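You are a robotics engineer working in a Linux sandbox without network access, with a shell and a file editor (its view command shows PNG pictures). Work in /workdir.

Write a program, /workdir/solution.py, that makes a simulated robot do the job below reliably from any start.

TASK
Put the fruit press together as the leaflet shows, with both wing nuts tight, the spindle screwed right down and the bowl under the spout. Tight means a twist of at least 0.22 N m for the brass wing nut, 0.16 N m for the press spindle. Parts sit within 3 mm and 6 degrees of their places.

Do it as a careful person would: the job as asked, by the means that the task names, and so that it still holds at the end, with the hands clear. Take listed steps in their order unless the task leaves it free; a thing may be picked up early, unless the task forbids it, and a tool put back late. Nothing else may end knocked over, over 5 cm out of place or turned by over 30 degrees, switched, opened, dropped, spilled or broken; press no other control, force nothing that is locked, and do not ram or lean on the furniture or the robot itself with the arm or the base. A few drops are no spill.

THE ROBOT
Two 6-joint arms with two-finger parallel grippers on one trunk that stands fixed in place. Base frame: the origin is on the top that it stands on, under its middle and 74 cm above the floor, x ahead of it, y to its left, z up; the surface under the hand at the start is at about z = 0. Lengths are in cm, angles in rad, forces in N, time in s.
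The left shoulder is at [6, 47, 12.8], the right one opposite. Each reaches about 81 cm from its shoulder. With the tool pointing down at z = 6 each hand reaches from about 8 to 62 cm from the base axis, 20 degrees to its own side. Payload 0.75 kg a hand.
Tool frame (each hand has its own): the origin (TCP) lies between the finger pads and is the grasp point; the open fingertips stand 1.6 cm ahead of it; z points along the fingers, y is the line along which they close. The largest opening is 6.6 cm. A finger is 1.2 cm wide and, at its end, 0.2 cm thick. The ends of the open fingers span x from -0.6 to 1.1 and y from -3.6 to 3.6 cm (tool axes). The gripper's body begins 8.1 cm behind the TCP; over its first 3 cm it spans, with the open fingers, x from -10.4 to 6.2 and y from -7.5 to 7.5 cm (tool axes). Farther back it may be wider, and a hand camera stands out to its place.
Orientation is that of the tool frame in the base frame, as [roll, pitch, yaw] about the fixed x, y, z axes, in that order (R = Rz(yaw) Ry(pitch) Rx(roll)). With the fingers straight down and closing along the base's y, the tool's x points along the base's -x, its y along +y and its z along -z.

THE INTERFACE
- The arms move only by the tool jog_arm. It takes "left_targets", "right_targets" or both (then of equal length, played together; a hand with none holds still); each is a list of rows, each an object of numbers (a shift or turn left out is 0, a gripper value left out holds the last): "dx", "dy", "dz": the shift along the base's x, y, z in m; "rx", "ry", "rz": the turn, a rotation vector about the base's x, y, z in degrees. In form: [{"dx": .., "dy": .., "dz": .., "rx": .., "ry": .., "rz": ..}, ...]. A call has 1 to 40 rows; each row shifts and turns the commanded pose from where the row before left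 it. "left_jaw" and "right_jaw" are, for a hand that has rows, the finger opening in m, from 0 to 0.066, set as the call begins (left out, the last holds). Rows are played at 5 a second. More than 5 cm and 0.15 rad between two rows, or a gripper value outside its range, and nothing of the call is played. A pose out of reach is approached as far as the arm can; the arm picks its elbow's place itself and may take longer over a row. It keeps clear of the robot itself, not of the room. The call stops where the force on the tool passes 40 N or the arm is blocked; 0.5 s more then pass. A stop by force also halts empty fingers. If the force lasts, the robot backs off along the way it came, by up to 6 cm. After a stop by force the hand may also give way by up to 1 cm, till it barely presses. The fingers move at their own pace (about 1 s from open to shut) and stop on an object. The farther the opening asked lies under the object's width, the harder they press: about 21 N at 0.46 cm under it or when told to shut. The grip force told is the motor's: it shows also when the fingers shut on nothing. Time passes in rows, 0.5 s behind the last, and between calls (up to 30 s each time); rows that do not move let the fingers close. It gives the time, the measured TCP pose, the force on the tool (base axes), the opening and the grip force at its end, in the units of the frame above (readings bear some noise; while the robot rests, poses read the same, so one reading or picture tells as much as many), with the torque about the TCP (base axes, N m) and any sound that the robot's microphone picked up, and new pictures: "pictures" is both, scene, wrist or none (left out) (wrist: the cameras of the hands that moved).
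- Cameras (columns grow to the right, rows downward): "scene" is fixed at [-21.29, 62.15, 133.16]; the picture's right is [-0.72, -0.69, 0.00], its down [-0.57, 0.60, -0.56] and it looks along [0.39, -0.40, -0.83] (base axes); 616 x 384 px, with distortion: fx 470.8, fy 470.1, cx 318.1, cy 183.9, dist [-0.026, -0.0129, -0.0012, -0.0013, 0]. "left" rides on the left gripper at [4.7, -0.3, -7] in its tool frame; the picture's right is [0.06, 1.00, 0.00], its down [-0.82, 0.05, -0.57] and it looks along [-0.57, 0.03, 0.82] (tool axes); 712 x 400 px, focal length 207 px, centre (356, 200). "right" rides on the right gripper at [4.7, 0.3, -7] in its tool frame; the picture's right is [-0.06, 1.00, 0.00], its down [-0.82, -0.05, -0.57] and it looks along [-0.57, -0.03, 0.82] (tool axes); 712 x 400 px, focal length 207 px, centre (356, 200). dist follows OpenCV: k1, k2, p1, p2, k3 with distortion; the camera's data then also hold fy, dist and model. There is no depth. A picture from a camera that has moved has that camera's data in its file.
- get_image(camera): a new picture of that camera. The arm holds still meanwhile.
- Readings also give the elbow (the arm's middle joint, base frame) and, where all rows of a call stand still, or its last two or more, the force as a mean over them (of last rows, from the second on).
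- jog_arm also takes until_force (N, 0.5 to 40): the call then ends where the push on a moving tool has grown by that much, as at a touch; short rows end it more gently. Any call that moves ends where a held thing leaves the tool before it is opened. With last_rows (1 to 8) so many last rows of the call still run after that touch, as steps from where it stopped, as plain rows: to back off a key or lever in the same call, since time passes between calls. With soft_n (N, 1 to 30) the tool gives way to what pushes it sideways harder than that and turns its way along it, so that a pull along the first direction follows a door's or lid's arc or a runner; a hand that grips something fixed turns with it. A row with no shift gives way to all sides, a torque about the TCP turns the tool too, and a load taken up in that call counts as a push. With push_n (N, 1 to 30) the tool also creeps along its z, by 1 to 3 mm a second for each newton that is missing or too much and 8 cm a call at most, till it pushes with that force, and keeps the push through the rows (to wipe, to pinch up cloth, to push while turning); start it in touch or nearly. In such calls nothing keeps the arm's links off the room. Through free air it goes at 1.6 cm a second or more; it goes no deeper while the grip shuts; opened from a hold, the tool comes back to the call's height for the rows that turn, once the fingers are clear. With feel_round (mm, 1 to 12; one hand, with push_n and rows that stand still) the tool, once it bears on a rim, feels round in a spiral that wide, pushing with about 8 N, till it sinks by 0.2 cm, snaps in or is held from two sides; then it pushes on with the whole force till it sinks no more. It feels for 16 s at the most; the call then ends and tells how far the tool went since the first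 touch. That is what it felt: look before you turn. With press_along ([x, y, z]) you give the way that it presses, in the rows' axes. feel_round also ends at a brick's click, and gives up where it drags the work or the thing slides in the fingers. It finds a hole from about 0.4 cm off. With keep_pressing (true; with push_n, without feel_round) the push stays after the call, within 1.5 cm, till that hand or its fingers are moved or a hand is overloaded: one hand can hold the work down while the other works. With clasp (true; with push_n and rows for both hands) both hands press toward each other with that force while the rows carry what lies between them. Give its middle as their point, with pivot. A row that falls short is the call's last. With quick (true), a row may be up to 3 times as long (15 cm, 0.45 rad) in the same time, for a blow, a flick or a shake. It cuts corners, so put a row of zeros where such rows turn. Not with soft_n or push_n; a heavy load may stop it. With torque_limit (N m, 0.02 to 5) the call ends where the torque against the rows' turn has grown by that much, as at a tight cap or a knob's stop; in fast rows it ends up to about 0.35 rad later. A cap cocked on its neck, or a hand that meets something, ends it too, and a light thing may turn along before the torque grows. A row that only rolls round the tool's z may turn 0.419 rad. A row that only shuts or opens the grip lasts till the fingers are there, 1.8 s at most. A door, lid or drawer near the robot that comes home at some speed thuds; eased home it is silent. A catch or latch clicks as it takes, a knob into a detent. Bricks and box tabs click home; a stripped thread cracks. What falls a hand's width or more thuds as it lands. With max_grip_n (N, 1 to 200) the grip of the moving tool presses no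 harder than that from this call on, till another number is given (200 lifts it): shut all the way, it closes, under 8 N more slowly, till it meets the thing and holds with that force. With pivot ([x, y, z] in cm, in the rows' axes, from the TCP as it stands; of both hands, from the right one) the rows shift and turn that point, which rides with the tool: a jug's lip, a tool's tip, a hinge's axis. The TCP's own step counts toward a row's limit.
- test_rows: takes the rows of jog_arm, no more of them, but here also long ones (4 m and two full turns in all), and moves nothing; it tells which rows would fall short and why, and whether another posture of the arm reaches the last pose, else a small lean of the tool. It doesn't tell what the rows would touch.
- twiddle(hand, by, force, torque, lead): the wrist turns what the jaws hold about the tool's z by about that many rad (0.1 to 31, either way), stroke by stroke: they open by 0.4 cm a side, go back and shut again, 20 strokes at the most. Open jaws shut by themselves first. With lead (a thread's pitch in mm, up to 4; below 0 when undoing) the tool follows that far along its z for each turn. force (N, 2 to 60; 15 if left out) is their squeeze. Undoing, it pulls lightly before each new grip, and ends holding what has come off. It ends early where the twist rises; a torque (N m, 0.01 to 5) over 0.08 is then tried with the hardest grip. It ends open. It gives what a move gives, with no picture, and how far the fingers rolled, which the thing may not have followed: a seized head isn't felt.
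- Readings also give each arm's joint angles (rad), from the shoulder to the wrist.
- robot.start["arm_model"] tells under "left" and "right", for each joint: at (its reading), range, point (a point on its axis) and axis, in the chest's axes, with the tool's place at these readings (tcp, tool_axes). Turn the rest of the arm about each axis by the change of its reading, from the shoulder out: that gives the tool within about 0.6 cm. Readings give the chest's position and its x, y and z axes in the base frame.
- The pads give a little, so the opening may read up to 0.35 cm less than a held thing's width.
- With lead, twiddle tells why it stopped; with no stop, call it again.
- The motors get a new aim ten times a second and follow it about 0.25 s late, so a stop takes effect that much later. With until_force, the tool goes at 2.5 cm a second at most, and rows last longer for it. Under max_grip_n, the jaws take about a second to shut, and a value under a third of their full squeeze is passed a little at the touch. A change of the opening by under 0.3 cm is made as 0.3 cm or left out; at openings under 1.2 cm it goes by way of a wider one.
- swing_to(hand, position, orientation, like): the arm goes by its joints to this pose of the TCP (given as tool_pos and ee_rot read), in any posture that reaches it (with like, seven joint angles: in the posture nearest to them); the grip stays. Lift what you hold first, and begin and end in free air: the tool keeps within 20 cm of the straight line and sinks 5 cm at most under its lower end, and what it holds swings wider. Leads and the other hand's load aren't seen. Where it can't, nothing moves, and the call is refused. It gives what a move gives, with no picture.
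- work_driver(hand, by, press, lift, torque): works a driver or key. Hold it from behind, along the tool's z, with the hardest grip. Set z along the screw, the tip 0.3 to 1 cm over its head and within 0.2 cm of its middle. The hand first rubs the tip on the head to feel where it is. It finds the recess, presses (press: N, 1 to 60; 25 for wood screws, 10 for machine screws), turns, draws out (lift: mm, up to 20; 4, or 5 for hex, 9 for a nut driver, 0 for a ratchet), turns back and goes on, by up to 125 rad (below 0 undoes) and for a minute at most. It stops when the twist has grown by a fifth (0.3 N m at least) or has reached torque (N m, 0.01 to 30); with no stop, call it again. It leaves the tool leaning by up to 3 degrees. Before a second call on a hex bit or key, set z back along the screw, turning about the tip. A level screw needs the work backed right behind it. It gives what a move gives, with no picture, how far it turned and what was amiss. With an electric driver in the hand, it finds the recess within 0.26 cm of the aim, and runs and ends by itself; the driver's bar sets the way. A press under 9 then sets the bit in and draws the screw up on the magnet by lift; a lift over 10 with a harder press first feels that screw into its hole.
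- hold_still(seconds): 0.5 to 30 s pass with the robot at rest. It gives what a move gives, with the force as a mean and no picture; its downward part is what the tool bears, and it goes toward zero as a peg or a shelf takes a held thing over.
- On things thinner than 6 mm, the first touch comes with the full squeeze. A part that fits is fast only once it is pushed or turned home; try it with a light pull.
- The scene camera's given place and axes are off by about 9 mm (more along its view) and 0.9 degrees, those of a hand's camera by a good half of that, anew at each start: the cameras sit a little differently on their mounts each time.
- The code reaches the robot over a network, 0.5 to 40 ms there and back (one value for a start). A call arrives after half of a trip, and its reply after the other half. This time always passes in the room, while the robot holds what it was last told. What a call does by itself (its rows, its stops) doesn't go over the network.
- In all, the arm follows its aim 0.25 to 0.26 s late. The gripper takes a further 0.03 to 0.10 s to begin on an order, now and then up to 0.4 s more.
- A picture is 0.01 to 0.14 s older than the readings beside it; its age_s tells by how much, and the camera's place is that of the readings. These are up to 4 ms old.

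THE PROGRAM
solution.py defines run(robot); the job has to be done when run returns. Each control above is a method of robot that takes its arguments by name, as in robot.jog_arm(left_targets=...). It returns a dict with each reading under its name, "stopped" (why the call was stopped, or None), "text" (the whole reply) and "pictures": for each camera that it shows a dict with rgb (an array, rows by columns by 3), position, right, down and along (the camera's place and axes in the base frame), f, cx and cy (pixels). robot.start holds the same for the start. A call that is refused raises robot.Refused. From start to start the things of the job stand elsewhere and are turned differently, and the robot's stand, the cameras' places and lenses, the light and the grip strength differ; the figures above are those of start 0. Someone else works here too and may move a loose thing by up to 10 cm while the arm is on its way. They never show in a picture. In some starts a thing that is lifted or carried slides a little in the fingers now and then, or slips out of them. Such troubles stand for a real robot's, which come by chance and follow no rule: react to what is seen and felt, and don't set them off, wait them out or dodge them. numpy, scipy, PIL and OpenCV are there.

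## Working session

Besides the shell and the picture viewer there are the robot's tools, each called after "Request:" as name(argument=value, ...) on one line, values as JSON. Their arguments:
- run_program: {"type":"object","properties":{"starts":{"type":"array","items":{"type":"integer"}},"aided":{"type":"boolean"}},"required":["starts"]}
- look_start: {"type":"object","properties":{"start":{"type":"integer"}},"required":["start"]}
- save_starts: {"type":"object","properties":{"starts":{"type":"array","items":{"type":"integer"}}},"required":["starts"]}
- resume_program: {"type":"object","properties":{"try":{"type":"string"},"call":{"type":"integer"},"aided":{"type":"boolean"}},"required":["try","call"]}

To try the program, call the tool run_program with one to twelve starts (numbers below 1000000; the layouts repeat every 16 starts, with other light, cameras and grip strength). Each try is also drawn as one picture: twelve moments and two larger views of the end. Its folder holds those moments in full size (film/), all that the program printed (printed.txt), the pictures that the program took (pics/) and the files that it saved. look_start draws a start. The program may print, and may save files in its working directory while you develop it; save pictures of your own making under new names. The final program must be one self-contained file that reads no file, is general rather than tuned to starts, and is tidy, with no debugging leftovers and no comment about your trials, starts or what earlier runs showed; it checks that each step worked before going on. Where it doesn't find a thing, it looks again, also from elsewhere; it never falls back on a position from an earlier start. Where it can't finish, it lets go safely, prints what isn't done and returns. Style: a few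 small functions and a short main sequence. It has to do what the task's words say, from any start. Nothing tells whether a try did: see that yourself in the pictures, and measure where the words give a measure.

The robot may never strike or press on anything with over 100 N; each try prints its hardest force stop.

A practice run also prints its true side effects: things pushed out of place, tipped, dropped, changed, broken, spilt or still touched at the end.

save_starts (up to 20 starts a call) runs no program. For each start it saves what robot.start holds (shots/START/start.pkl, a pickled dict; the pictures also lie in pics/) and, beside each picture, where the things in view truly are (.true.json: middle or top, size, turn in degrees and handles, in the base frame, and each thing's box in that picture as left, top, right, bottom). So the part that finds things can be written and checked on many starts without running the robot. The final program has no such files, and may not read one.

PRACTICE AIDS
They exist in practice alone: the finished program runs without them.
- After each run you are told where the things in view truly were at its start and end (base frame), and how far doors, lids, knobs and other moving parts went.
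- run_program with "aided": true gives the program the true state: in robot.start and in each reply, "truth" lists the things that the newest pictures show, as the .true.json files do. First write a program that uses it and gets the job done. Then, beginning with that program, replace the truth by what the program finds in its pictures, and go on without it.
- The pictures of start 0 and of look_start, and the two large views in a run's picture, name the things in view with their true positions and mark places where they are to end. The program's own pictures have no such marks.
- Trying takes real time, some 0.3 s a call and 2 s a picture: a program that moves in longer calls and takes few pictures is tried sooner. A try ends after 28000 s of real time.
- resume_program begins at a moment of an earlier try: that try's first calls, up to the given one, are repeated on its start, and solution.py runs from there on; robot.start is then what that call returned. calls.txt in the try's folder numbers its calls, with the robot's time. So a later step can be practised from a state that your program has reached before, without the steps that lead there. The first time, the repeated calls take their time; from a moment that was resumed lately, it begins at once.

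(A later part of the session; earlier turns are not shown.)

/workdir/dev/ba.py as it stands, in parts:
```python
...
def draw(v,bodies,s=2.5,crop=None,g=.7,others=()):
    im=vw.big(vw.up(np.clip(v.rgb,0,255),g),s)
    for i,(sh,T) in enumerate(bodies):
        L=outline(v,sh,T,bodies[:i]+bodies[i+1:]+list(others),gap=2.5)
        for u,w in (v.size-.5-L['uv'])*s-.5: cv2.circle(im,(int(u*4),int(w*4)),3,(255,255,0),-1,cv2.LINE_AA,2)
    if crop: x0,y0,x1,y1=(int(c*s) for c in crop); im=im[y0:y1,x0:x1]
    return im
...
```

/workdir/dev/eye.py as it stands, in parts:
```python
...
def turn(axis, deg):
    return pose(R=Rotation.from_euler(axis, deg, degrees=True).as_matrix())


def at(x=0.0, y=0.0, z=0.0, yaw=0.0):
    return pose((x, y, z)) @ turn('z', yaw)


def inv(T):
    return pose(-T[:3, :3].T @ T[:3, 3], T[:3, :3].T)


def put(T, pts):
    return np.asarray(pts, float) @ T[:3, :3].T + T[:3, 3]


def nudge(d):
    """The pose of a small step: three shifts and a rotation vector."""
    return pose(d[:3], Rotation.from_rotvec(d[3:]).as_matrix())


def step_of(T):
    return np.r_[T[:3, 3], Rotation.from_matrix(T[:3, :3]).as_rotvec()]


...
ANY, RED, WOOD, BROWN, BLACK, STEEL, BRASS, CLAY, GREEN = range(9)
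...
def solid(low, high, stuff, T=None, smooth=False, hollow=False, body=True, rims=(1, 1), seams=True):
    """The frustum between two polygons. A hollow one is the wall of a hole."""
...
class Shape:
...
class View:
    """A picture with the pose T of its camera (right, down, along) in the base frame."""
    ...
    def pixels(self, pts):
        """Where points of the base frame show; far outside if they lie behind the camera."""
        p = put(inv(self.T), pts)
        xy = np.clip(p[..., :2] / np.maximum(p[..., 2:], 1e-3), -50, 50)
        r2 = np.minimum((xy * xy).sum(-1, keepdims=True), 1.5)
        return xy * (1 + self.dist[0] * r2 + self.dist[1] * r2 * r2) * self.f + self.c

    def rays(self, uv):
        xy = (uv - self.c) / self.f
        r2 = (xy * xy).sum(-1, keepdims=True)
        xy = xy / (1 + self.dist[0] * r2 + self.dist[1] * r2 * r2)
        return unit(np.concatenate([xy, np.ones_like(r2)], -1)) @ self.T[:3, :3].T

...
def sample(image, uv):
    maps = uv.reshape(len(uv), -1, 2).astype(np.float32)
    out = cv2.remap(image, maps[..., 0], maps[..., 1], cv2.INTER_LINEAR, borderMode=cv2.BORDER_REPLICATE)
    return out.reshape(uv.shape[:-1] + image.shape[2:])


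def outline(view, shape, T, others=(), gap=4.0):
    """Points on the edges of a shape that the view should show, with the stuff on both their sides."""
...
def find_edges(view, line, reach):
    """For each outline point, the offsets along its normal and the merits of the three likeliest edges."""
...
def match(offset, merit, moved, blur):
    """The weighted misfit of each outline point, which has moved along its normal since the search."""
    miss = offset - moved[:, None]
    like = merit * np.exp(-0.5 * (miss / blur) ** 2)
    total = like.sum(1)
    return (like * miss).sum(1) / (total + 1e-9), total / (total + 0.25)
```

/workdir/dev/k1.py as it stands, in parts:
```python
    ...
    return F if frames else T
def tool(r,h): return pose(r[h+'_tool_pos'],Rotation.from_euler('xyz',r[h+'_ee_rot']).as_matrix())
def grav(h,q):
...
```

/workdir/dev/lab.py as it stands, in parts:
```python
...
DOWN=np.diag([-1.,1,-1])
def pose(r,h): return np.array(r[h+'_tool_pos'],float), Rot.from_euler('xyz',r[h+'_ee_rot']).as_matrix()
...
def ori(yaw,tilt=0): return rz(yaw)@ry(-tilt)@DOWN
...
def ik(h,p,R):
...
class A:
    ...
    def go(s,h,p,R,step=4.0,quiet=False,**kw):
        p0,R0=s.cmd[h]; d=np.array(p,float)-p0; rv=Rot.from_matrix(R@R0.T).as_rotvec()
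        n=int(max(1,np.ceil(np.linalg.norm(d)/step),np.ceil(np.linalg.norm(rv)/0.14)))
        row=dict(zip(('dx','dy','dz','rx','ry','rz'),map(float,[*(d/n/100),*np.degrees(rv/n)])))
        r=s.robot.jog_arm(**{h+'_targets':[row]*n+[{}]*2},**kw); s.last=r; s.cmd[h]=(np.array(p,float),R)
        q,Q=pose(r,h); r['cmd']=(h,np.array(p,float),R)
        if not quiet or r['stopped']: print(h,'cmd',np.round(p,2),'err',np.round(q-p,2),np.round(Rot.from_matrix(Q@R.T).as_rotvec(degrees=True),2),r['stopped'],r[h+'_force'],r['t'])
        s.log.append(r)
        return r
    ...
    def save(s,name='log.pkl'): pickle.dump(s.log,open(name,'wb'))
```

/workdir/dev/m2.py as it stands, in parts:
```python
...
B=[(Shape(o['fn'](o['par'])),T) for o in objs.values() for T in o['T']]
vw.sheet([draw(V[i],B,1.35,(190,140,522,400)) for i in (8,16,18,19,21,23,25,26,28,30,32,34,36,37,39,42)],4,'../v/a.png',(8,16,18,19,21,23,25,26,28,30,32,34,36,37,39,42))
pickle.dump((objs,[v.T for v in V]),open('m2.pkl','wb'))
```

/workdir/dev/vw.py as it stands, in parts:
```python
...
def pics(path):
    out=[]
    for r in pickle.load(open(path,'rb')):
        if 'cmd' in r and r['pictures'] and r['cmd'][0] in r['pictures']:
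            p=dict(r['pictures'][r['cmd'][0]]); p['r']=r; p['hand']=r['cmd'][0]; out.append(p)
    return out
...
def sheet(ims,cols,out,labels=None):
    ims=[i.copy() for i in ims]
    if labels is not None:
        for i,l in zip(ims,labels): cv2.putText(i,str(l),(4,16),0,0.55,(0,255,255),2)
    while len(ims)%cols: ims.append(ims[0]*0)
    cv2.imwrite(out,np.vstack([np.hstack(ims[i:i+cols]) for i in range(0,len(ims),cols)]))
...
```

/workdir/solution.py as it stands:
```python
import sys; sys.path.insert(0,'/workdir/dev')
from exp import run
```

View /workdir/v/a.png

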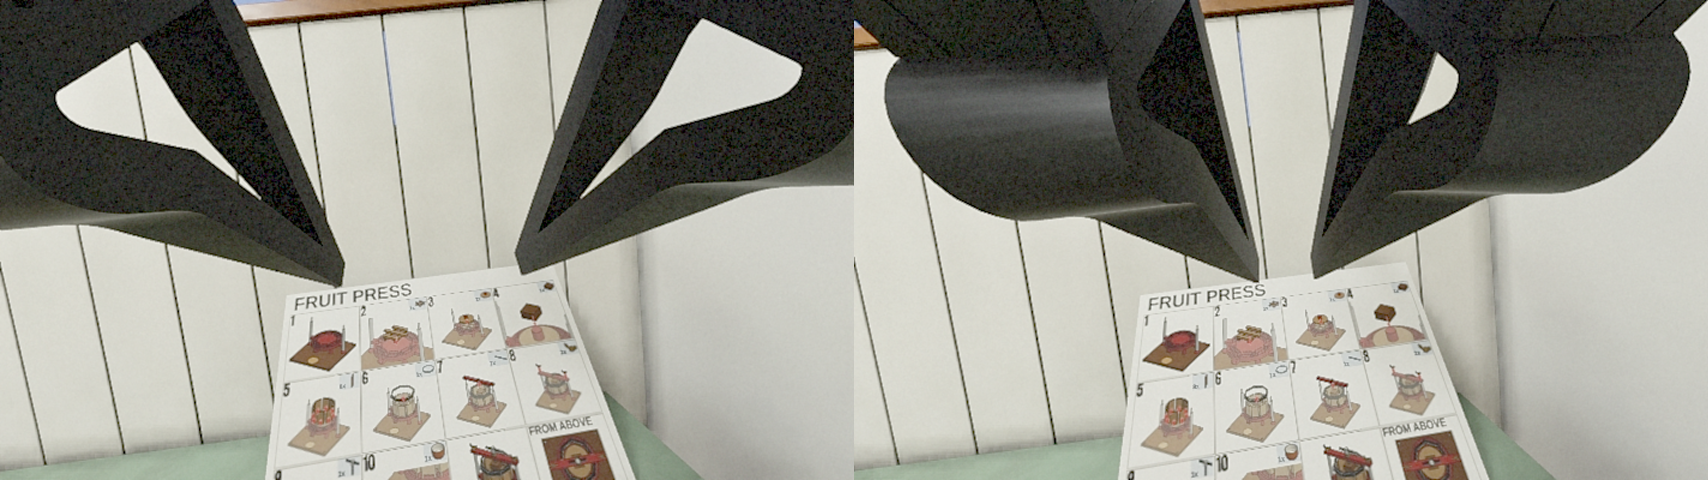

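View /workdir/v/b.png

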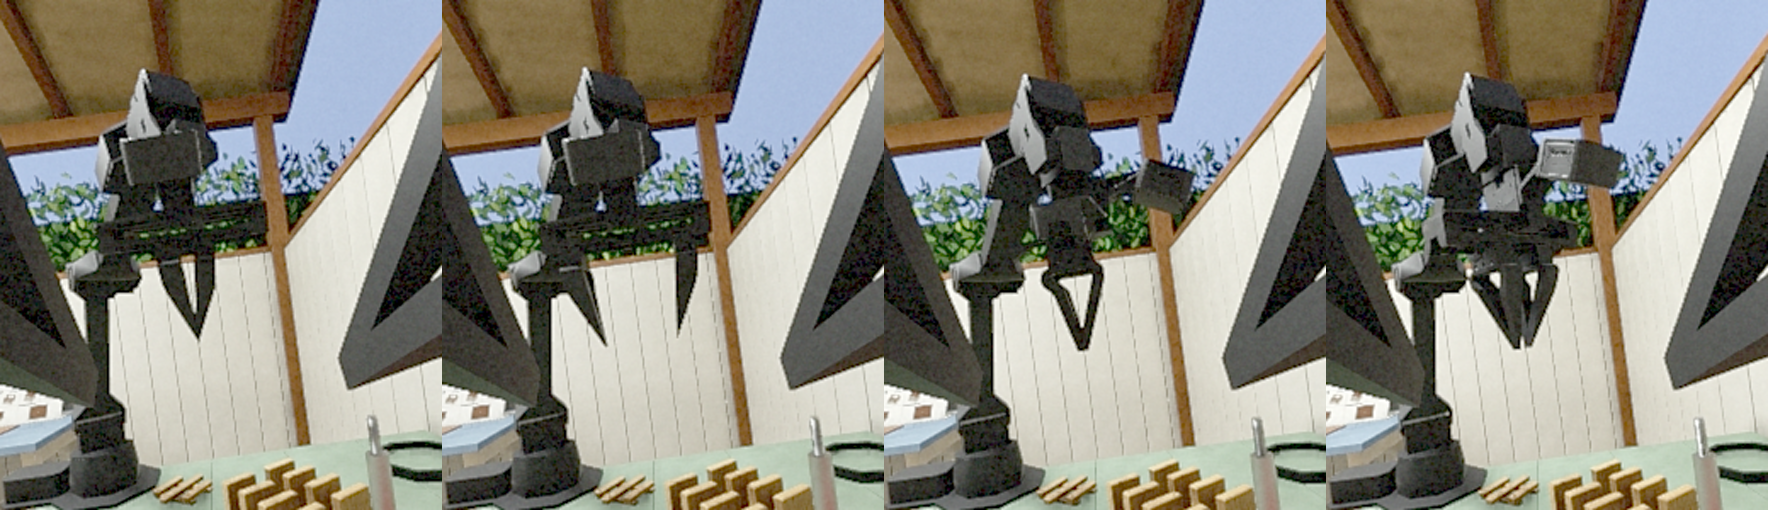

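```bash
cd /workdir/dev; cat > f1.py <<'EOF'
from ba import *; from k1 import tool
P=vw.pics('../runs/006_start0/log.pkl')
# silhouettes in tool frame: carve a voxel grid with own-camera views (mount shift searched so that both fingers agree)
def M(p): return inv(tool(p['r'],p['hand']))@View(p).T
print(np.mean([M(p) for p in P[:6]],0).round(4)); print(np.mean([M(p) for p in P[6:12]],0).round(4))
def tri(obs):
    A=np.zeros((3,3));b=np.zeros(3)
    for i,u,v,s in obs:
        V=View(P[i]); V.T=M(P[i]); d=V.rays(np.array([711.5-u/1.2,399.5-v/1.2])); o=V.T[:3,3]-[0,s*P[i]['r']['right_gripper_width']/2,0]
        m=np.eye(3)-np.outer(d,d);A+=m;b+=m@o
    return np.linalg.solve(A,b)
print('tip',tri([(6,339,286,1),(9,403,281,1)]),tri([(6,522,274,-1),(9,461,279,-1)]))
print('tip2',tri([(6,515,253,-1),(9,457,255,-1)]))
print('crease',tri([(6,195,211,1),(9,343,203,1)]),tri([(6,682,184,-1),(9,543,196,-1)]))
print('hole',tri([(6,195,150,1),(9,343,146,1)]),tri([(6,664,129,-1),(9,553,125,-1)]))
print('hole top',tri([(6,702,19,-1),(9,583,52,-1)]))
print('hole round',tri([(6,802,70,-1),(9,604,77,-1)]))
print('hole tip',tri([(6,323,246,1),(9,396,240,1)]),tri([(6,539,232,-1),(9,470,237,-1)]))
# side views from the other camera
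for i,ax in ((14,1),(12,1),(15,0)):
    V=View(P[i]); T=tool(P[i]['r'],'left'); 
    a,z=np.meshgrid(np.arange(-13,13,.05),np.arange(-22,4,.05)); W=np.zeros(a.shape+(3,)); W[...,ax]=a; W[...,2]=z
    im=sample(V.rgb,V.pixels(put(T,W))); im=vw.up(im,.5)[::-1,::-1].copy()
    for k in range(0,520,20): cv2.line(im,(k,0),(k,520),(255,255,0) if k%100==60 else (120,120,0),1) if k%40==20 else 0; cv2.line(im,(0,k),(520,k),(255,255,0) if k==440 else (120,120,0),1) if k%40==0 else 0
    P[i]['im']=im
vw.sheet([P[i]['im'] for i in (14,12,15)],3,'../v/a.png')
EOF
python3 f1.py
```

```text
[[ 0.06 -0.82 -0.57  4.64]
 [ 1.    0.05  0.03 -0.18]
 [ 0.   -0.58  0.82 -6.9 ]
 [ 0.    0.    0.    1.  ]]
[[-0.06 -0.82 -0.57  4.71]
 [ 1.   -0.05 -0.04  0.26]
 [ 0.   -0.57  0.82 -7.01]
 [ 0.    0.    0.    1.  ]]
tip [ 0.68 -0.11  1.3 ] [ 0.68 -0.24  1.28]
tip2 [-0.28 -0.21  1.24]
crease [ 1.86  0.43 -4.08] [ 1.94 -0.76 -4.21]
hole [ 1.09  0.39 -4.61] [ 0.32 -1.44 -4.3 ]
hole top [-1.04 -2.11 -5.35]
hole round [ 1.79 -0.87 -5.81]
hole tip [ 0.11 -0.03 -0.48] [ 0.05 -0.43 -0.47]
```

View /workdir/v/a.png

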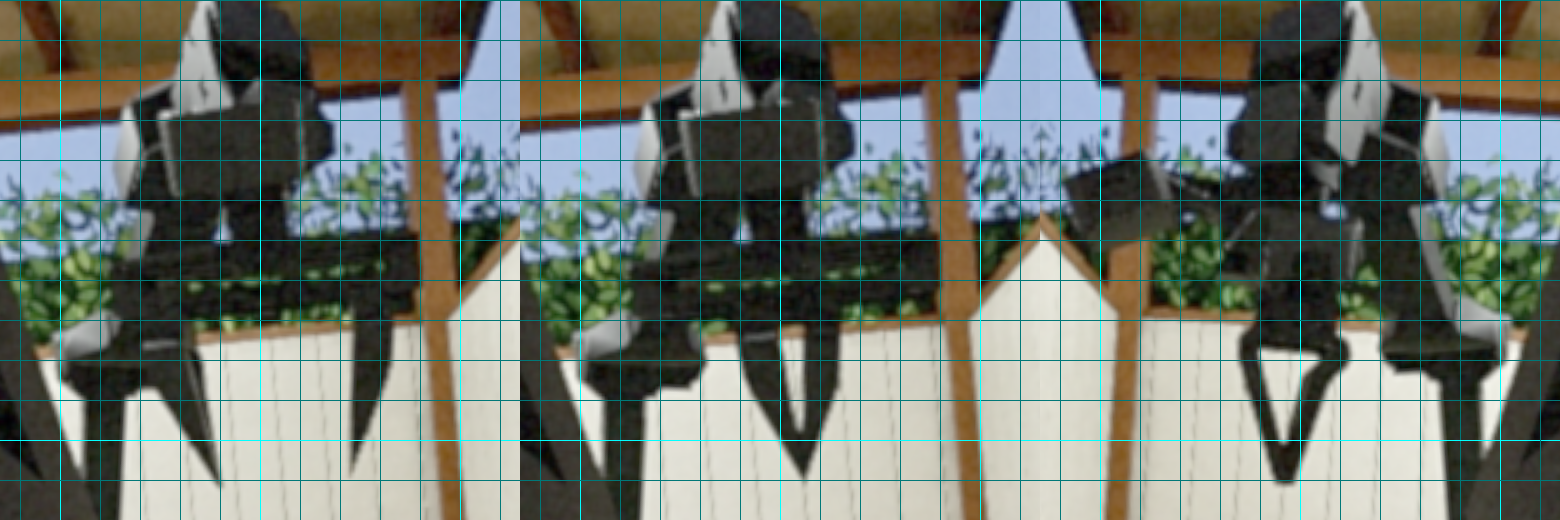

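```bash
cd /workdir/dev; cat > f2.py <<'EOF'
from ba import *; from k1 import tool
from scipy.optimize import least_squares
P=vw.pics('../runs/006_start0/log.pkl')[:12]
for s in range(1,16):
    d=pickle.load(open(f'../shots/{s}/start.pkl','rb'))
    for h in('left','right'): P.append(dict(d['pictures'][h],r=d,hand=h))
cam=[0]*6+[1]*6+list(range(2,32))
V=[View(p) for p in P]; M0=[inv(tool(p['r'],p['hand']))@v.T for p,v in zip(P,V)]; W=[p['r'][p['hand']+'_gripper_width'] for p in P]
for h in ('left','right'):
    Ms=np.array([m for m,p in zip(M0,P) if p['hand']==h]); print(h,Ms.mean(0)[:3].round(3).tolist(),Ms.std(0)[:3,3])
def fingers(p,w):
    x0,x1,y0,y1,zt,a0,a1,b0,b1,b2=p; s=[]
    for k in (1,-1):
        A=np.array([[x1,y0,zt],[x1,y1,zt],[x0,y1,zt],[x0,y0,zt]]); B=np.array([[a1,b0,-3],[a1,b1,-3],[a0,b2,-3],[a0,b0,-3]])
        A,B=(((q+[0,w/2,0])*[1,k,1])[::k] for q in (A,B))
        s+=solid(B,A,BLACK,rims=(0,1))
    return s
par=np.array([-.45,.55,0,.2,1.5,-1.9,1.7,.5,1.9,1.9]); X=np.zeros((32,6))
for it,(reach,blur) in enumerate([(25,10),(16,6),(10,3),(6,2),(4,1),(4,1)]):
    data=[]
    for i,v in enumerate(V):
        v.T=M0[i]@nudge(X[cam[i]]); sh=Shape(fingers(par,W[i])); L=outline(v,sh,np.eye(4),gap=3)
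        k=(L['sides']==0).any(1); L={a:b[k] for a,b in L.items()}
        off,mer=find_edges(v,L,reach)
        sg=np.where(L['sides'][:,0]==0,-1,1)[:,None]
        lum=lambda d: sample(v.rgb,L['uv'][:,None]+(off+d*sg)[...,None]*L['normal'][:,None]).max(2)
        mer=mer*(lum(-2.5)<60)*(lum(2.5)>lum(-2.5)+35)
        r,w=match(off,mer,0*off[:,0],blur); data.append((L,L['uv']+r[:,None]*L['normal'],w))
    def res(x):
        p=x[:10]; Y=x[10:].reshape(32,6); out=[]; E={}
        for i,(L,uv,w) in enumerate(data):
            k=round(W[i],1)
            if k not in E: E[k]=np.vstack([q['edges'] for q in fingers(p,W[i])])
            e=E[k][L['index']]; V[i].T=M0[i]@nudge(Y[cam[i]])
            out.append(((V[i].pixels(e[:,:3]+L['share'][:,None]*(e[:,3:6]-e[:,:3]))-uv)*L['normal']).sum(1)*np.sqrt(w)*(1 if i<12 else .5))
        return np.r_[np.concatenate(out),(Y/([.3]*3+[.005]*3)).ravel(),(p-[-.45,.55,0,.2,1.5,-1.9,1.7,.5,1.9,1.9])/(.5 if it>1 else .05)]
    r=least_squares(res,np.r_[par,X.ravel()],loss='soft_l1',max_nfev=4,x_scale='jac'); par=r.x[:10]; X=r.x[10:].reshape(32,6)
    print(par,np.sqrt(np.mean(r.fun[:-202]**2)),np.mean([d[2].mean() for d in data]))
print(X[:2],X.mean(0),X.std(0))
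print([ (M0[i]@nudge(X[cam[i]]))[:3,3]-M0[i][:3,3] for i in (0,6)])
for i,v in enumerate(V): v.T=M0[i]@nudge(X[cam[i]])
vw.sheet([draw(V[i],[(Shape(fingers(par,W[i])),np.eye(4))],1.3,(150,40,562,270),g=.5) for i in (6,9,4,11,14,25)],3,'../v/a.png')
pickle.dump((par,[v.T for v in V]),open('f2.pkl','wb'))
EOF
time python3 f2.py
```

```text
left [[0.06, -0.817, -0.574, 4.722], [0.998, 0.049, 0.034, -0.233], [0.0, -0.575, 0.818, -6.983]] [0.11 0.12 0.06]
right [[-0.06, -0.817, -0.574, 4.721], [0.998, -0.049, -0.034, 0.273], [-0.0, -0.575, 0.818, -7.015]] [0.02 0.02 0.02]
[-0.46  0.57 -0.01  0.26  1.54 -1.91  1.71  0.49  1.92  1.9 ] 2.8929468451372737 0.6576526989498227
[-0.43  0.57  0.01  0.24  1.54 -1.93  1.7   0.48  1.89  1.9 ] 1.5878019308753333 0.6531238921628439
[-0.44  0.63  0.03  0.07  1.43 -1.79  1.68  0.38  1.72  1.9 ] 0.7322220854905545 0.6394027488547634
[-0.44  0.64  0.02  0.08  1.45 -1.78  1.69  0.38  1.73  1.9 ] 0.6561164771842468 0.6809888302035845
[-0.19  0.85  0.   -0.04  1.58 -1.75  1.82  0.42  1.88  1.9 ] 0.3069792632219193 0.6202478191316895
[-0.28  0.86  0.03 -0.02  1.52 -1.78  1.83  0.42  1.84  1.9 ] 0.194776638945164 0.26674513633744884
[[ 0.41  0.17  1.25  0.    0.    0.01]
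 [ 0.08 -0.1   0.22  0.01  0.01  0.01]] [-0.   -0.01 -0.02  0.    0.    0.  ] [0.28 0.21 0.53 0.   0.   0.01]
[array([-0.83,  0.46,  0.93]), array([-0.05,  0.07,  0.24])]
real	0m22.912s
user	0m24.695s
sys	0m0.644s
```

View /workdir/v/a.png

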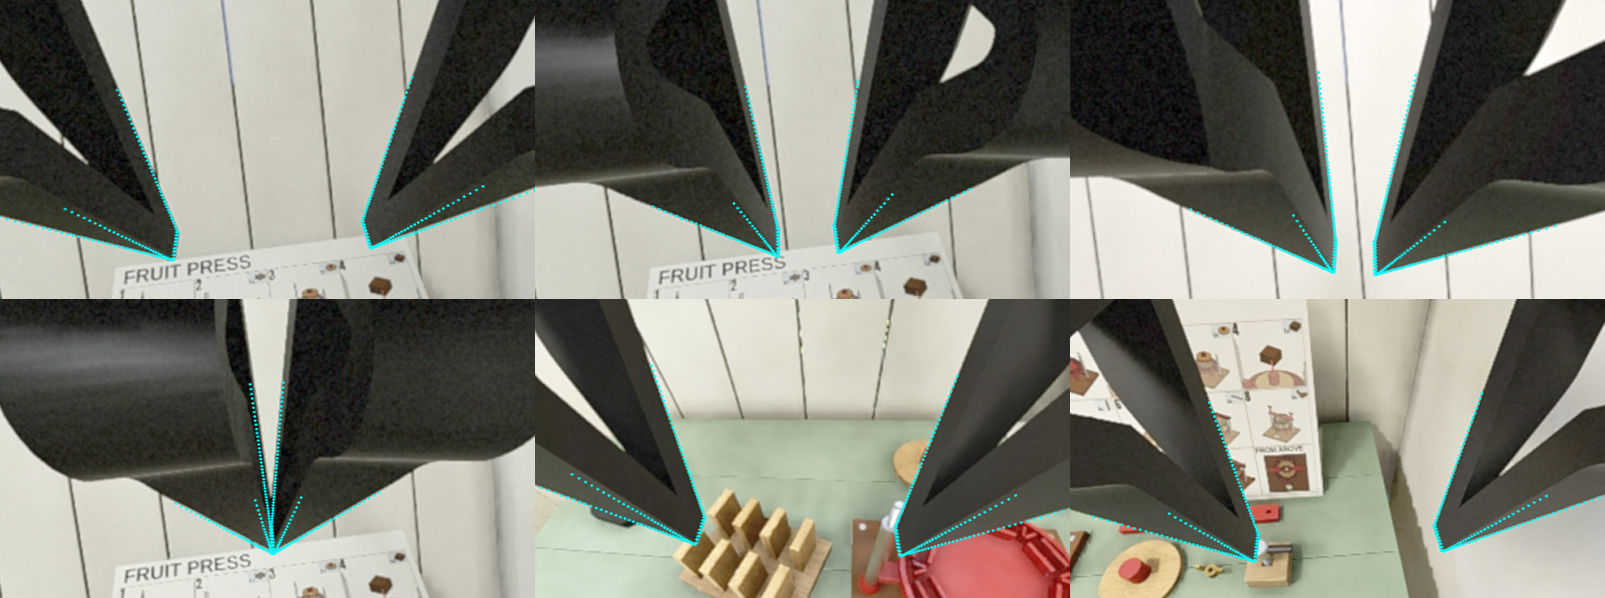

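```bash
cd /workdir
cat > dev/exp.py <<'EOF'
from lab import *
def run(robot):
    a=A(robot)
    out=[]
    for h,p0,R in (('right',np.array([38,-8,24.]),ori(45,10)),('left',np.array([30,25,20.]),ori(-30,0))):
        a.go(h,p0,R,quiet=True)
        for ax in range(3):
            for s in list(np.arange(1,7)*.2)+list(1.2-np.arange(1,13)*.2)+list(-1.2+np.arange(1,7)*.2):
                p=p0.copy(); p[ax]+=s
                r=a.go(h,p,R,quiet=True)
        r=robot.hold_still(seconds=3); r['cmd']=(h,p,R); a.log.append(r)
        a.go(h,[25,p0[1]*0+(35 if h=='left' else -35),25],DOWN,quiet=True)
    a.save()
EOF
```

```text
(no output)
```

Request:
run_program(starts=[0], aided=true)

```text
start 0: the program ran to its end; ended at 176 s after 150 calls; force stops 0; side effects: none; picture: runs/007_start0/film.png
truly, at the start (base frame, cm): press stave middle [31.3, 21.2, 4.6], turned -63.0 degrees; press stave middle [33.2, 17.6, 4.6], turned -63.0 degrees; press stave middle [35.0, 14.1, 4.6], turned -63.0 degrees; press stave middle [36.9, 10.5, 4.6], turned -63.0 degrees; press stave middle [37.2, 24.2, 4.6], turned -63.0 degrees; press stave middle [39.0, 20.7, 4.6], turned -63.0 degrees; press stave middle [40.9, 17.1, 4.6], turned -63.0 degrees; press stave middle [42.7, 13.6, 4.6], turned -63.0 degrees; press hoop middle [64.4, 37.8, 0.9], turned 166.0 degrees; drain grid middle [21.8, 38.9, 0.8], turned -126.0 degrees; pressing plate middle [40.3, -36.2, 1.9], turned -7.0 degrees; packing block middle [29.8, -67.9, 1.2], turned -42.0 degrees; cross beam middle [51.3, -39.0, 1.1], turned -88.0 degrees; cider bowl middle [24.7, -40.1, 1.7], turned -91.0 degrees; brass wing nut middle [24.0, -54.7, 1.1], turned -91.0 degrees; brass wing nut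 middle [32.0, -55.8, 1.1], turned 142.0 degrees
truly, at the end (base frame, cm): press stave middle [31.3, 21.2, 4.6], turned -63.0 degrees; press stave middle [33.2, 17.6, 4.6], turned -63.0 degrees; press stave middle [35.0, 14.1, 4.6], turned -63.0 degrees; press stave middle [36.9, 10.5, 4.6], turned -63.0 degrees; press stave middle [37.2, 24.2, 4.6], turned -63.0 degrees; press stave middle [39.0, 20.7, 4.6], turned -63.0 degrees; press stave middle [40.9, 17.1, 4.6], turned -63.0 degrees; press stave middle [42.7, 13.6, 4.6], turned -63.0 degrees; press hoop middle [64.4, 37.8, 0.9], turned 166.0 degrees; drain grid middle [21.8, 38.9, 0.8], turned -126.0 degrees; pressing plate middle [40.3, -36.2, 1.9], turned -7.0 degrees; packing block middle [29.8, -67.9, 1.2], turned -42.0 degrees; cross beam middle [51.3, -39.0, 1.1], turned -88.0 degrees; cider bowl middle [24.7, -40.1, 1.7], turned -91.0 degrees; brass wing nut middle [24.0, -54.7, 1.1], turned -91.0 degrees; brass wing nut middle [32.0, -55.8, 1.1], turned 142.0 degrees
```

```bash
cd /workdir/dev; python3 -c "import matplotlib; print(matplotlib.__version__)"; cat > h1.py <<'EOF'
from lab import *
import cv2
L=pickle.load(open('../runs/007_start0/log.pkl','rb'))
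W,H=290,230; im=np.full((H*4,W*6,3),255,np.uint8)
for k,h in enumerate(('right','left')):
    R=[r for r in L if 'cmd' in r and r['cmd'][0]==h][:-1]
    qc=np.degrees([ik(h,*r['cmd'][1:])[0] for r in R]); qm=np.degrees([ik(h,*pose(r,h))[0] for r in R]); qj=np.degrees([np.delete(r[h+'_joint angles'],2) for r in R])
    print('joint read - ik(read)',(qj-qm).mean(0),(qj-qm).std(0),'hold drift',qm[-1]-qm[-2])
    for j in range(6):
        c=qc[:,j]-qc[0,j]; m=qm[:,j]-qc[0,j]
        for row,pts in ((2*k,np.c_[c*35+W/2,-m*35+H/2]),(2*k+1,np.c_[np.arange(len(c))*3.8+4,-(m-c)*100+H/2])):
            o=np.array([j*W,row*H]); cv2.rectangle(im,o,o+[W,H],(0,0,0)); cv2.line(im,o+[0,H//2],o+[W,H//2],(200,200,200))
            if row%2==0: cv2.line(im,o+[W//2-100,H//2+100],o+[W//2+100,H//2-100],(200,200,200))
            else:
                for t in (-50,50): cv2.line(im,o+[0,H//2+t],o+[W,H//2+t],(230,230,230))
                cv2.polylines(im,[(np.c_[pts[:,0],-c*30+H/2]+o).astype(int)],False,(0,160,0),1)
            cv2.polylines(im,[(pts+o).astype(int)],False,(255,0,0),1)
cv2.imwrite('../v/a.png',im)
EOF
python3 h1.py
```

```text
joint read - ik(read) [ 0.    0.02 -0.04 -0.01  0.06 -0.03] [0.04 0.05 0.08 0.07 0.07 0.05] hold drift [ 0.04 -0.12  0.05 -0.02 -0.1   0.04]
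joint read - ik(read) [-0.02  0.02 -0.02  0.01  0.06 -0.05] [0.04 0.04 0.05 0.05 0.05 0.05] hold drift [-0.02 -0.   -0.19 -0.02  0.08 -0.01]Traceback (most recent call last):
  File "<string>", line 1, in <module>
    import matplotlib; print(matplotlib.__version__)
    ^^^^^^^^^^^^^^^^^
ModuleNotFoundError: No module named 'matplotlib'
```

View /workdir/v/a.png

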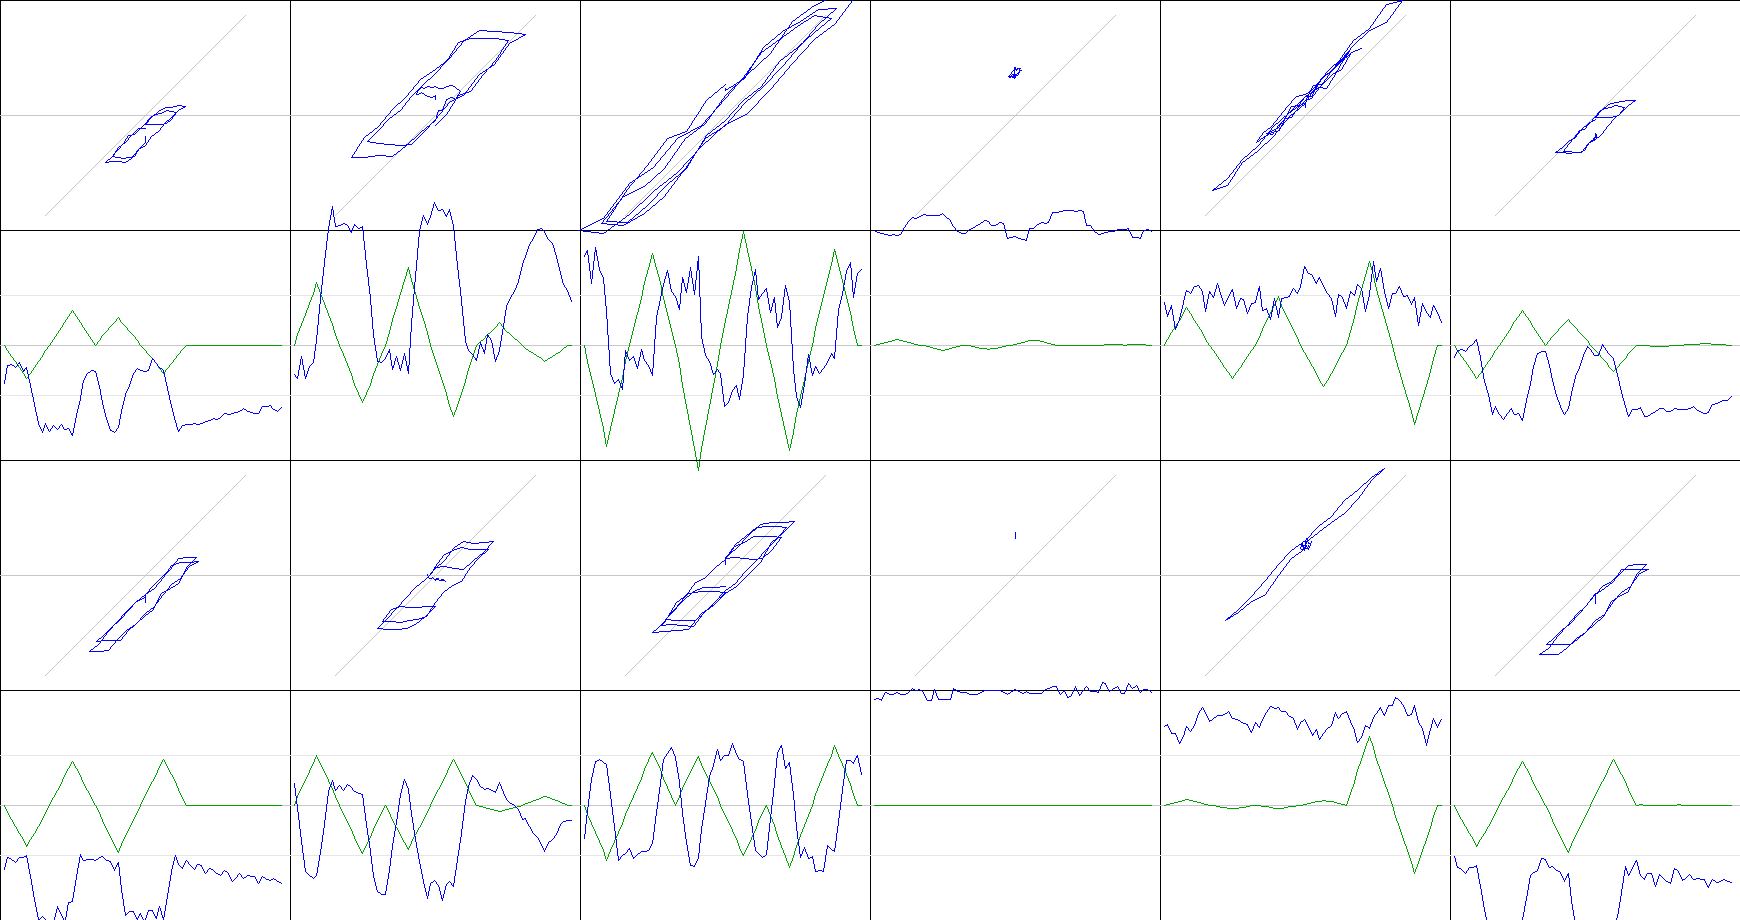

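```bash
cd /workdir
cat > dev/arm.py <<'EOF'
from eye import *

# ---------------------------------------------------------------- the arms

DOWN = pose(R=np.diag([-1.0, 1, -1]))
UPPER, CRANK = np.hypot(5.955, 30), np.arctan2(5.955, 30)
FORE, HAND, REACH = 30.0, 19.97, 59.7
LOW, HIGH = np.array([-2.9, -1.3, 0.3, -2.4, 0.2, -2.95]), np.array([2.9, 1.17, 2.75, 2.4, 2.14, 2.95])
BAND = np.radians([0.28, 0.5, 0.45, 0.1, 0.06, 0.3])
CAL_SIGMA = np.r_[np.radians([0.7, 0.8, 0.8, 3.5, 3.5, 3.5]), 0.3, 0.3, 0.5, [0.006] * 3, 1, 1, 1, 0.01, 0.01]


def spin(axis, a):
    """Turns about y (1) or z (2) by an array of angles."""
    T = np.tile(np.eye(4), np.shape(a) + (1, 1))
    i, j = (axis + 1) % 3, (axis + 2) % 3
    T[..., i, i] = T[..., j, j] = np.cos(a)
    T[..., j, i], T[..., i, j] = np.sin(a), -np.sin(a)
    return T


def aimed(p, yaw, tilt=0.0):
    """The tool at p with its camera facing yaw, the fingers leaning that way by tilt."""
    return at(*p, yaw) @ turn('y', -tilt) @ DOWN


def links(shoulder, q):
    """The frames of the upper arm, the forearm and the tool."""
    q = np.moveaxis(q, -1, 0)
    upper = pose(shoulder) @ spin(2, q[0]) @ spin(1, q[1])
    fore = upper @ at(5.955, 0, 30) @ spin(1, q[2])
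    return upper, fore, fore @ at(z=FORE) @ spin(2, q[3]) @ spin(1, q[4]) @ spin(2, q[5]) @ at(z=HAND)


def joints(shoulder, T):
    """The joint angles for tool poses; the arm is straight where they lie too far."""
    w = np.moveaxis(T[..., :3, 3] - HAND * T[..., :3, 2] - shoulder, -1, 0)
    out = np.hypot(w[0], w[1])
    bend = np.arccos(np.clip((out ** 2 + w[2] ** 2 - UPPER ** 2 - FORE ** 2) / (2 * UPPER * FORE), -1, 1))
    waist = np.arctan2(w[1], w[0])
    lift = np.arctan2(out, w[2]) - np.arctan2(FORE * np.sin(bend), UPPER + FORE * np.cos(bend))
    M = spin(1, -lift - bend) @ spin(2, -waist) @ T
    return np.stack([waist, lift - CRANK, bend + CRANK, np.arctan2(M[..., 1, 2], M[..., 0, 2]),
                     np.arccos(np.clip(M[..., 2, 2], -1, 1)), np.arctan2(M[..., 2, 1], -M[..., 2, 0])], -1)


def span(q):
    return np.sqrt(UPPER ** 2 + FORE ** 2 + 2 * UPPER * FORE * np.cos(q[..., 2] - CRANK))


def reachable(q, spare=0.0):
    return (q > LOW).all(-1) & (q < HIGH).all(-1) & (span(q) < REACH - spare)


class Arm:
    """One arm. Its readings are corrected by cal: joint offsets, camera mount, base shift and sag."""

    def __init__(self, robot, name):
        self.robot, self.name, self.reply = robot, name, robot.start
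        self.side = 1 if name == 'left' else -1
        self.shoulder = np.add(robot.start['chest position'], robot.start['arm_model'][name]['point'][1])
        self.mount = inv(self.reading()) @ View(robot.start['pictures'][name]).T
        self.cal, self.slack = np.zeros(len(CAL_SIGMA)), np.zeros(6)
        self.held = None

    def reading(self):
        turned = Rotation.from_euler('xyz', self.reply[self.name + '_ee_rot'])
        return pose(self.reply[self.name + '_tool_pos'], turned.as_matrix())

    @property
    def q(self):
        return joints(self.shoulder, self.reading())

    @property
    def width(self):
        return self.reply[self.name + '_gripper_width']

    @property
    def tool(self):
        return self.place(self.q)

    def error(self, q, cal):
        fore = np.sin(q[..., 1] + q[..., 2])
        sag = np.zeros(q.shape)
        sag[..., 1], sag[..., 2] = cal[15] * (np.sin(q[..., 1] + CRANK) + 0.7 * fore - 1), cal[16] * (fore - 1)
        return cal[:6] + sag

    def place(self, q, cal=None):
        """Where the tool truly is at these joint readings."""
        cal = self.cal if cal is None else cal
        return links(self.shoulder + cal[12:15], q + self.error(q, cal))[2]

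    def camera(self, q, cal=None):
        cal = self.cal if cal is None else cal
        return self.place(q, cal) @ self.mount @ nudge(cal[6:12])

    def solve(self, T):
        """The joint readings at which the tool is truly at T."""
        q = joints(self.shoulder + self.cal[12:15], T)
        return q - self.error(q, self.cal)

    def play(self, path, hold=1, jaw=None, **options):
        """Run through joint readings, one a row, leading each joint by its friction's dead band."""
        before, slack, aims = self.q, self.slack, [self.q + self.slack]
        for q, last in zip(path, [before, *path]):
            slack = np.clip(slack + 25 * (q - last), -BAND, BAND)
            aims.append(q + slack)
        poses = links(self.shoulder, np.array(aims))[2]
        rows = []
        for a, b in zip(poses, poses[1:]):
            shift, turned = b[:3, 3] - a[:3, 3], step_of(b @ inv(a))[3:]
            n = int(max(np.linalg.norm(shift) / 4.9, np.linalg.norm(turned) / 0.148)) + 1
            rows += [dict(zip(('dx', 'dy', 'dz', 'rx', 'ry', 'rz'),
                              np.r_[shift / 100 / n, np.degrees(turned) / n].tolist()))] * n
        rows += [{}] * hold
        if jaw is not None:
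            options[self.name + '_jaw'] = float(np.clip(jaw, 0, 6.6)) / 100
        for k in range(0, len(rows), 40):
            self.reply = self.robot.jog_arm(**{self.name + '_targets': rows[k:k + 40]}, **options)
            if self.reply['stopped']:
                break
        self.slack = np.clip(slack if self.reply['stopped'] else aims[-1] - self.q, -BAND, BAND)
        return self.reply['stopped']

    def spaced(self, way, pace):
        """Points along a way in joint space, one a row, with a gentle start and end."""
        way = np.array([self.q, *way])
        fine = np.vstack([np.linspace(a, b, 12, endpoint=False) for a, b in zip(way, way[1:])] + [way[-1:]])
        T = links(self.shoulder, fine)[2]
        turned = Rotation.from_matrix(T[1:, :3, :3] @ T[:-1, :3, :3].transpose(0, 2, 1)).magnitude()
        length = np.r_[0, np.maximum(np.linalg.norm(np.diff(T[:, :3, 3], axis=0), axis=1) / pace,
                                     turned / min(0.13, 0.05 * pace)).cumsum()]
        n = int(length[-1]) + 1
        steps = np.minimum(1, 0.4 * np.minimum(np.arange(n + 2) + 1, n + 2 - np.arange(n + 2))) if n > 2 else np.ones(n)
        marks = steps.cumsum() / steps.sum() * length[-1]
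        return np.array([np.interp(marks, length, column) for column in fine.T]).T

    def sweep(self, way, pace=4.0, **options):
        return self.play(self.spaced(way, pace), **options)

    def line(self, T, start=None):
        """The joint readings along a straight line to T."""
        start = self.tool if start is None else start
        shift, turned = T[:3, 3] - start[:3, 3], step_of(T @ inv(start))[3:]
        n = int(max(np.linalg.norm(shift) / 0.7, np.linalg.norm(turned) / 0.08)) + 1
        return self.solve(np.array([pose(start[:3, 3] + s * shift, nudge(np.r_[0, 0, 0, s * turned])[:3, :3]
                                         @ start[:3, :3]) for s in np.linspace(0, 1, n + 1)[1:]]))

    def slide(self, T, pace=1.0, **options):
        return self.sweep(self.line(T), pace, **options)

    def settle(self, T, point=(0, 0, 1.2), within=0.04, tries=5):
        """Creep till a point of the tool is where T has it; returns the distance left."""
        for k in range(tries + 1):
            miss = np.linalg.norm(put(self.tool, point) - put(T, point))
            if k == tries or miss < within and np.linalg.norm(step_of(inv(T) @ self.tool)[3:]) < 0.006:
                return miss
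            self.play([self.solve(T)])
EOF
cat > dev/rec.py <<'EOF'
import pickle
class Rec:
    """wraps the robot and keeps every reply"""
    def __init__(s,robot): s.r=robot; s.start=robot.start; s.Refused=robot.Refused; s.log=[('start',{},robot.start)]
    def __getattr__(s,n):
        def f(**kw):
            r=getattr(s.r,n)(**kw); s.log.append((n,kw,r)); return r
        return f
    def save(s,name='log.pkl'): pickle.dump(s.log,open(name,'wb'))
EOF
cat > dev/exp.py <<'EOF'
from arm import *
from rec import Rec
np.set_printoptions(precision=2,suppress=True,linewidth=200)
def run(robot):
    robot=Rec(robot)
    arms=[Arm(robot,h) for h in('left','right')]
    home=lambda a: a.sweep([a.solve(aimed((24,a.side*49,30),0,0))])
    for a in arms: home(a)
    for a in arms:
        s=a.side
        for p,yaw,tilt in (((24,56,30),10,0),((43,52,28),0,8),((38,30,30),-25,12),((14,28,30),-50,0),((16,8,28),-10,15),((28,12,30),-55,15),((38,20,29),-85,20)):
            T=aimed((p[0],s*p[1],p[2]),s*yaw,tilt); q=a.solve(T)
            assert reachable(q),(p,q)
            a.sweep([q],pictures='wrist')
        e=[np.linalg.norm(a.tool[:3,3]-T[:3,3])]
        for k in range(4): a.play([q]); e.append(np.linalg.norm(a.tool[:3,3]-T[:3,3]))
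        print(np.array(e),end='')
        home(a)
    robot.get_image(camera='scene')
    robot.save()
EOF
```

```text
(no output)
```

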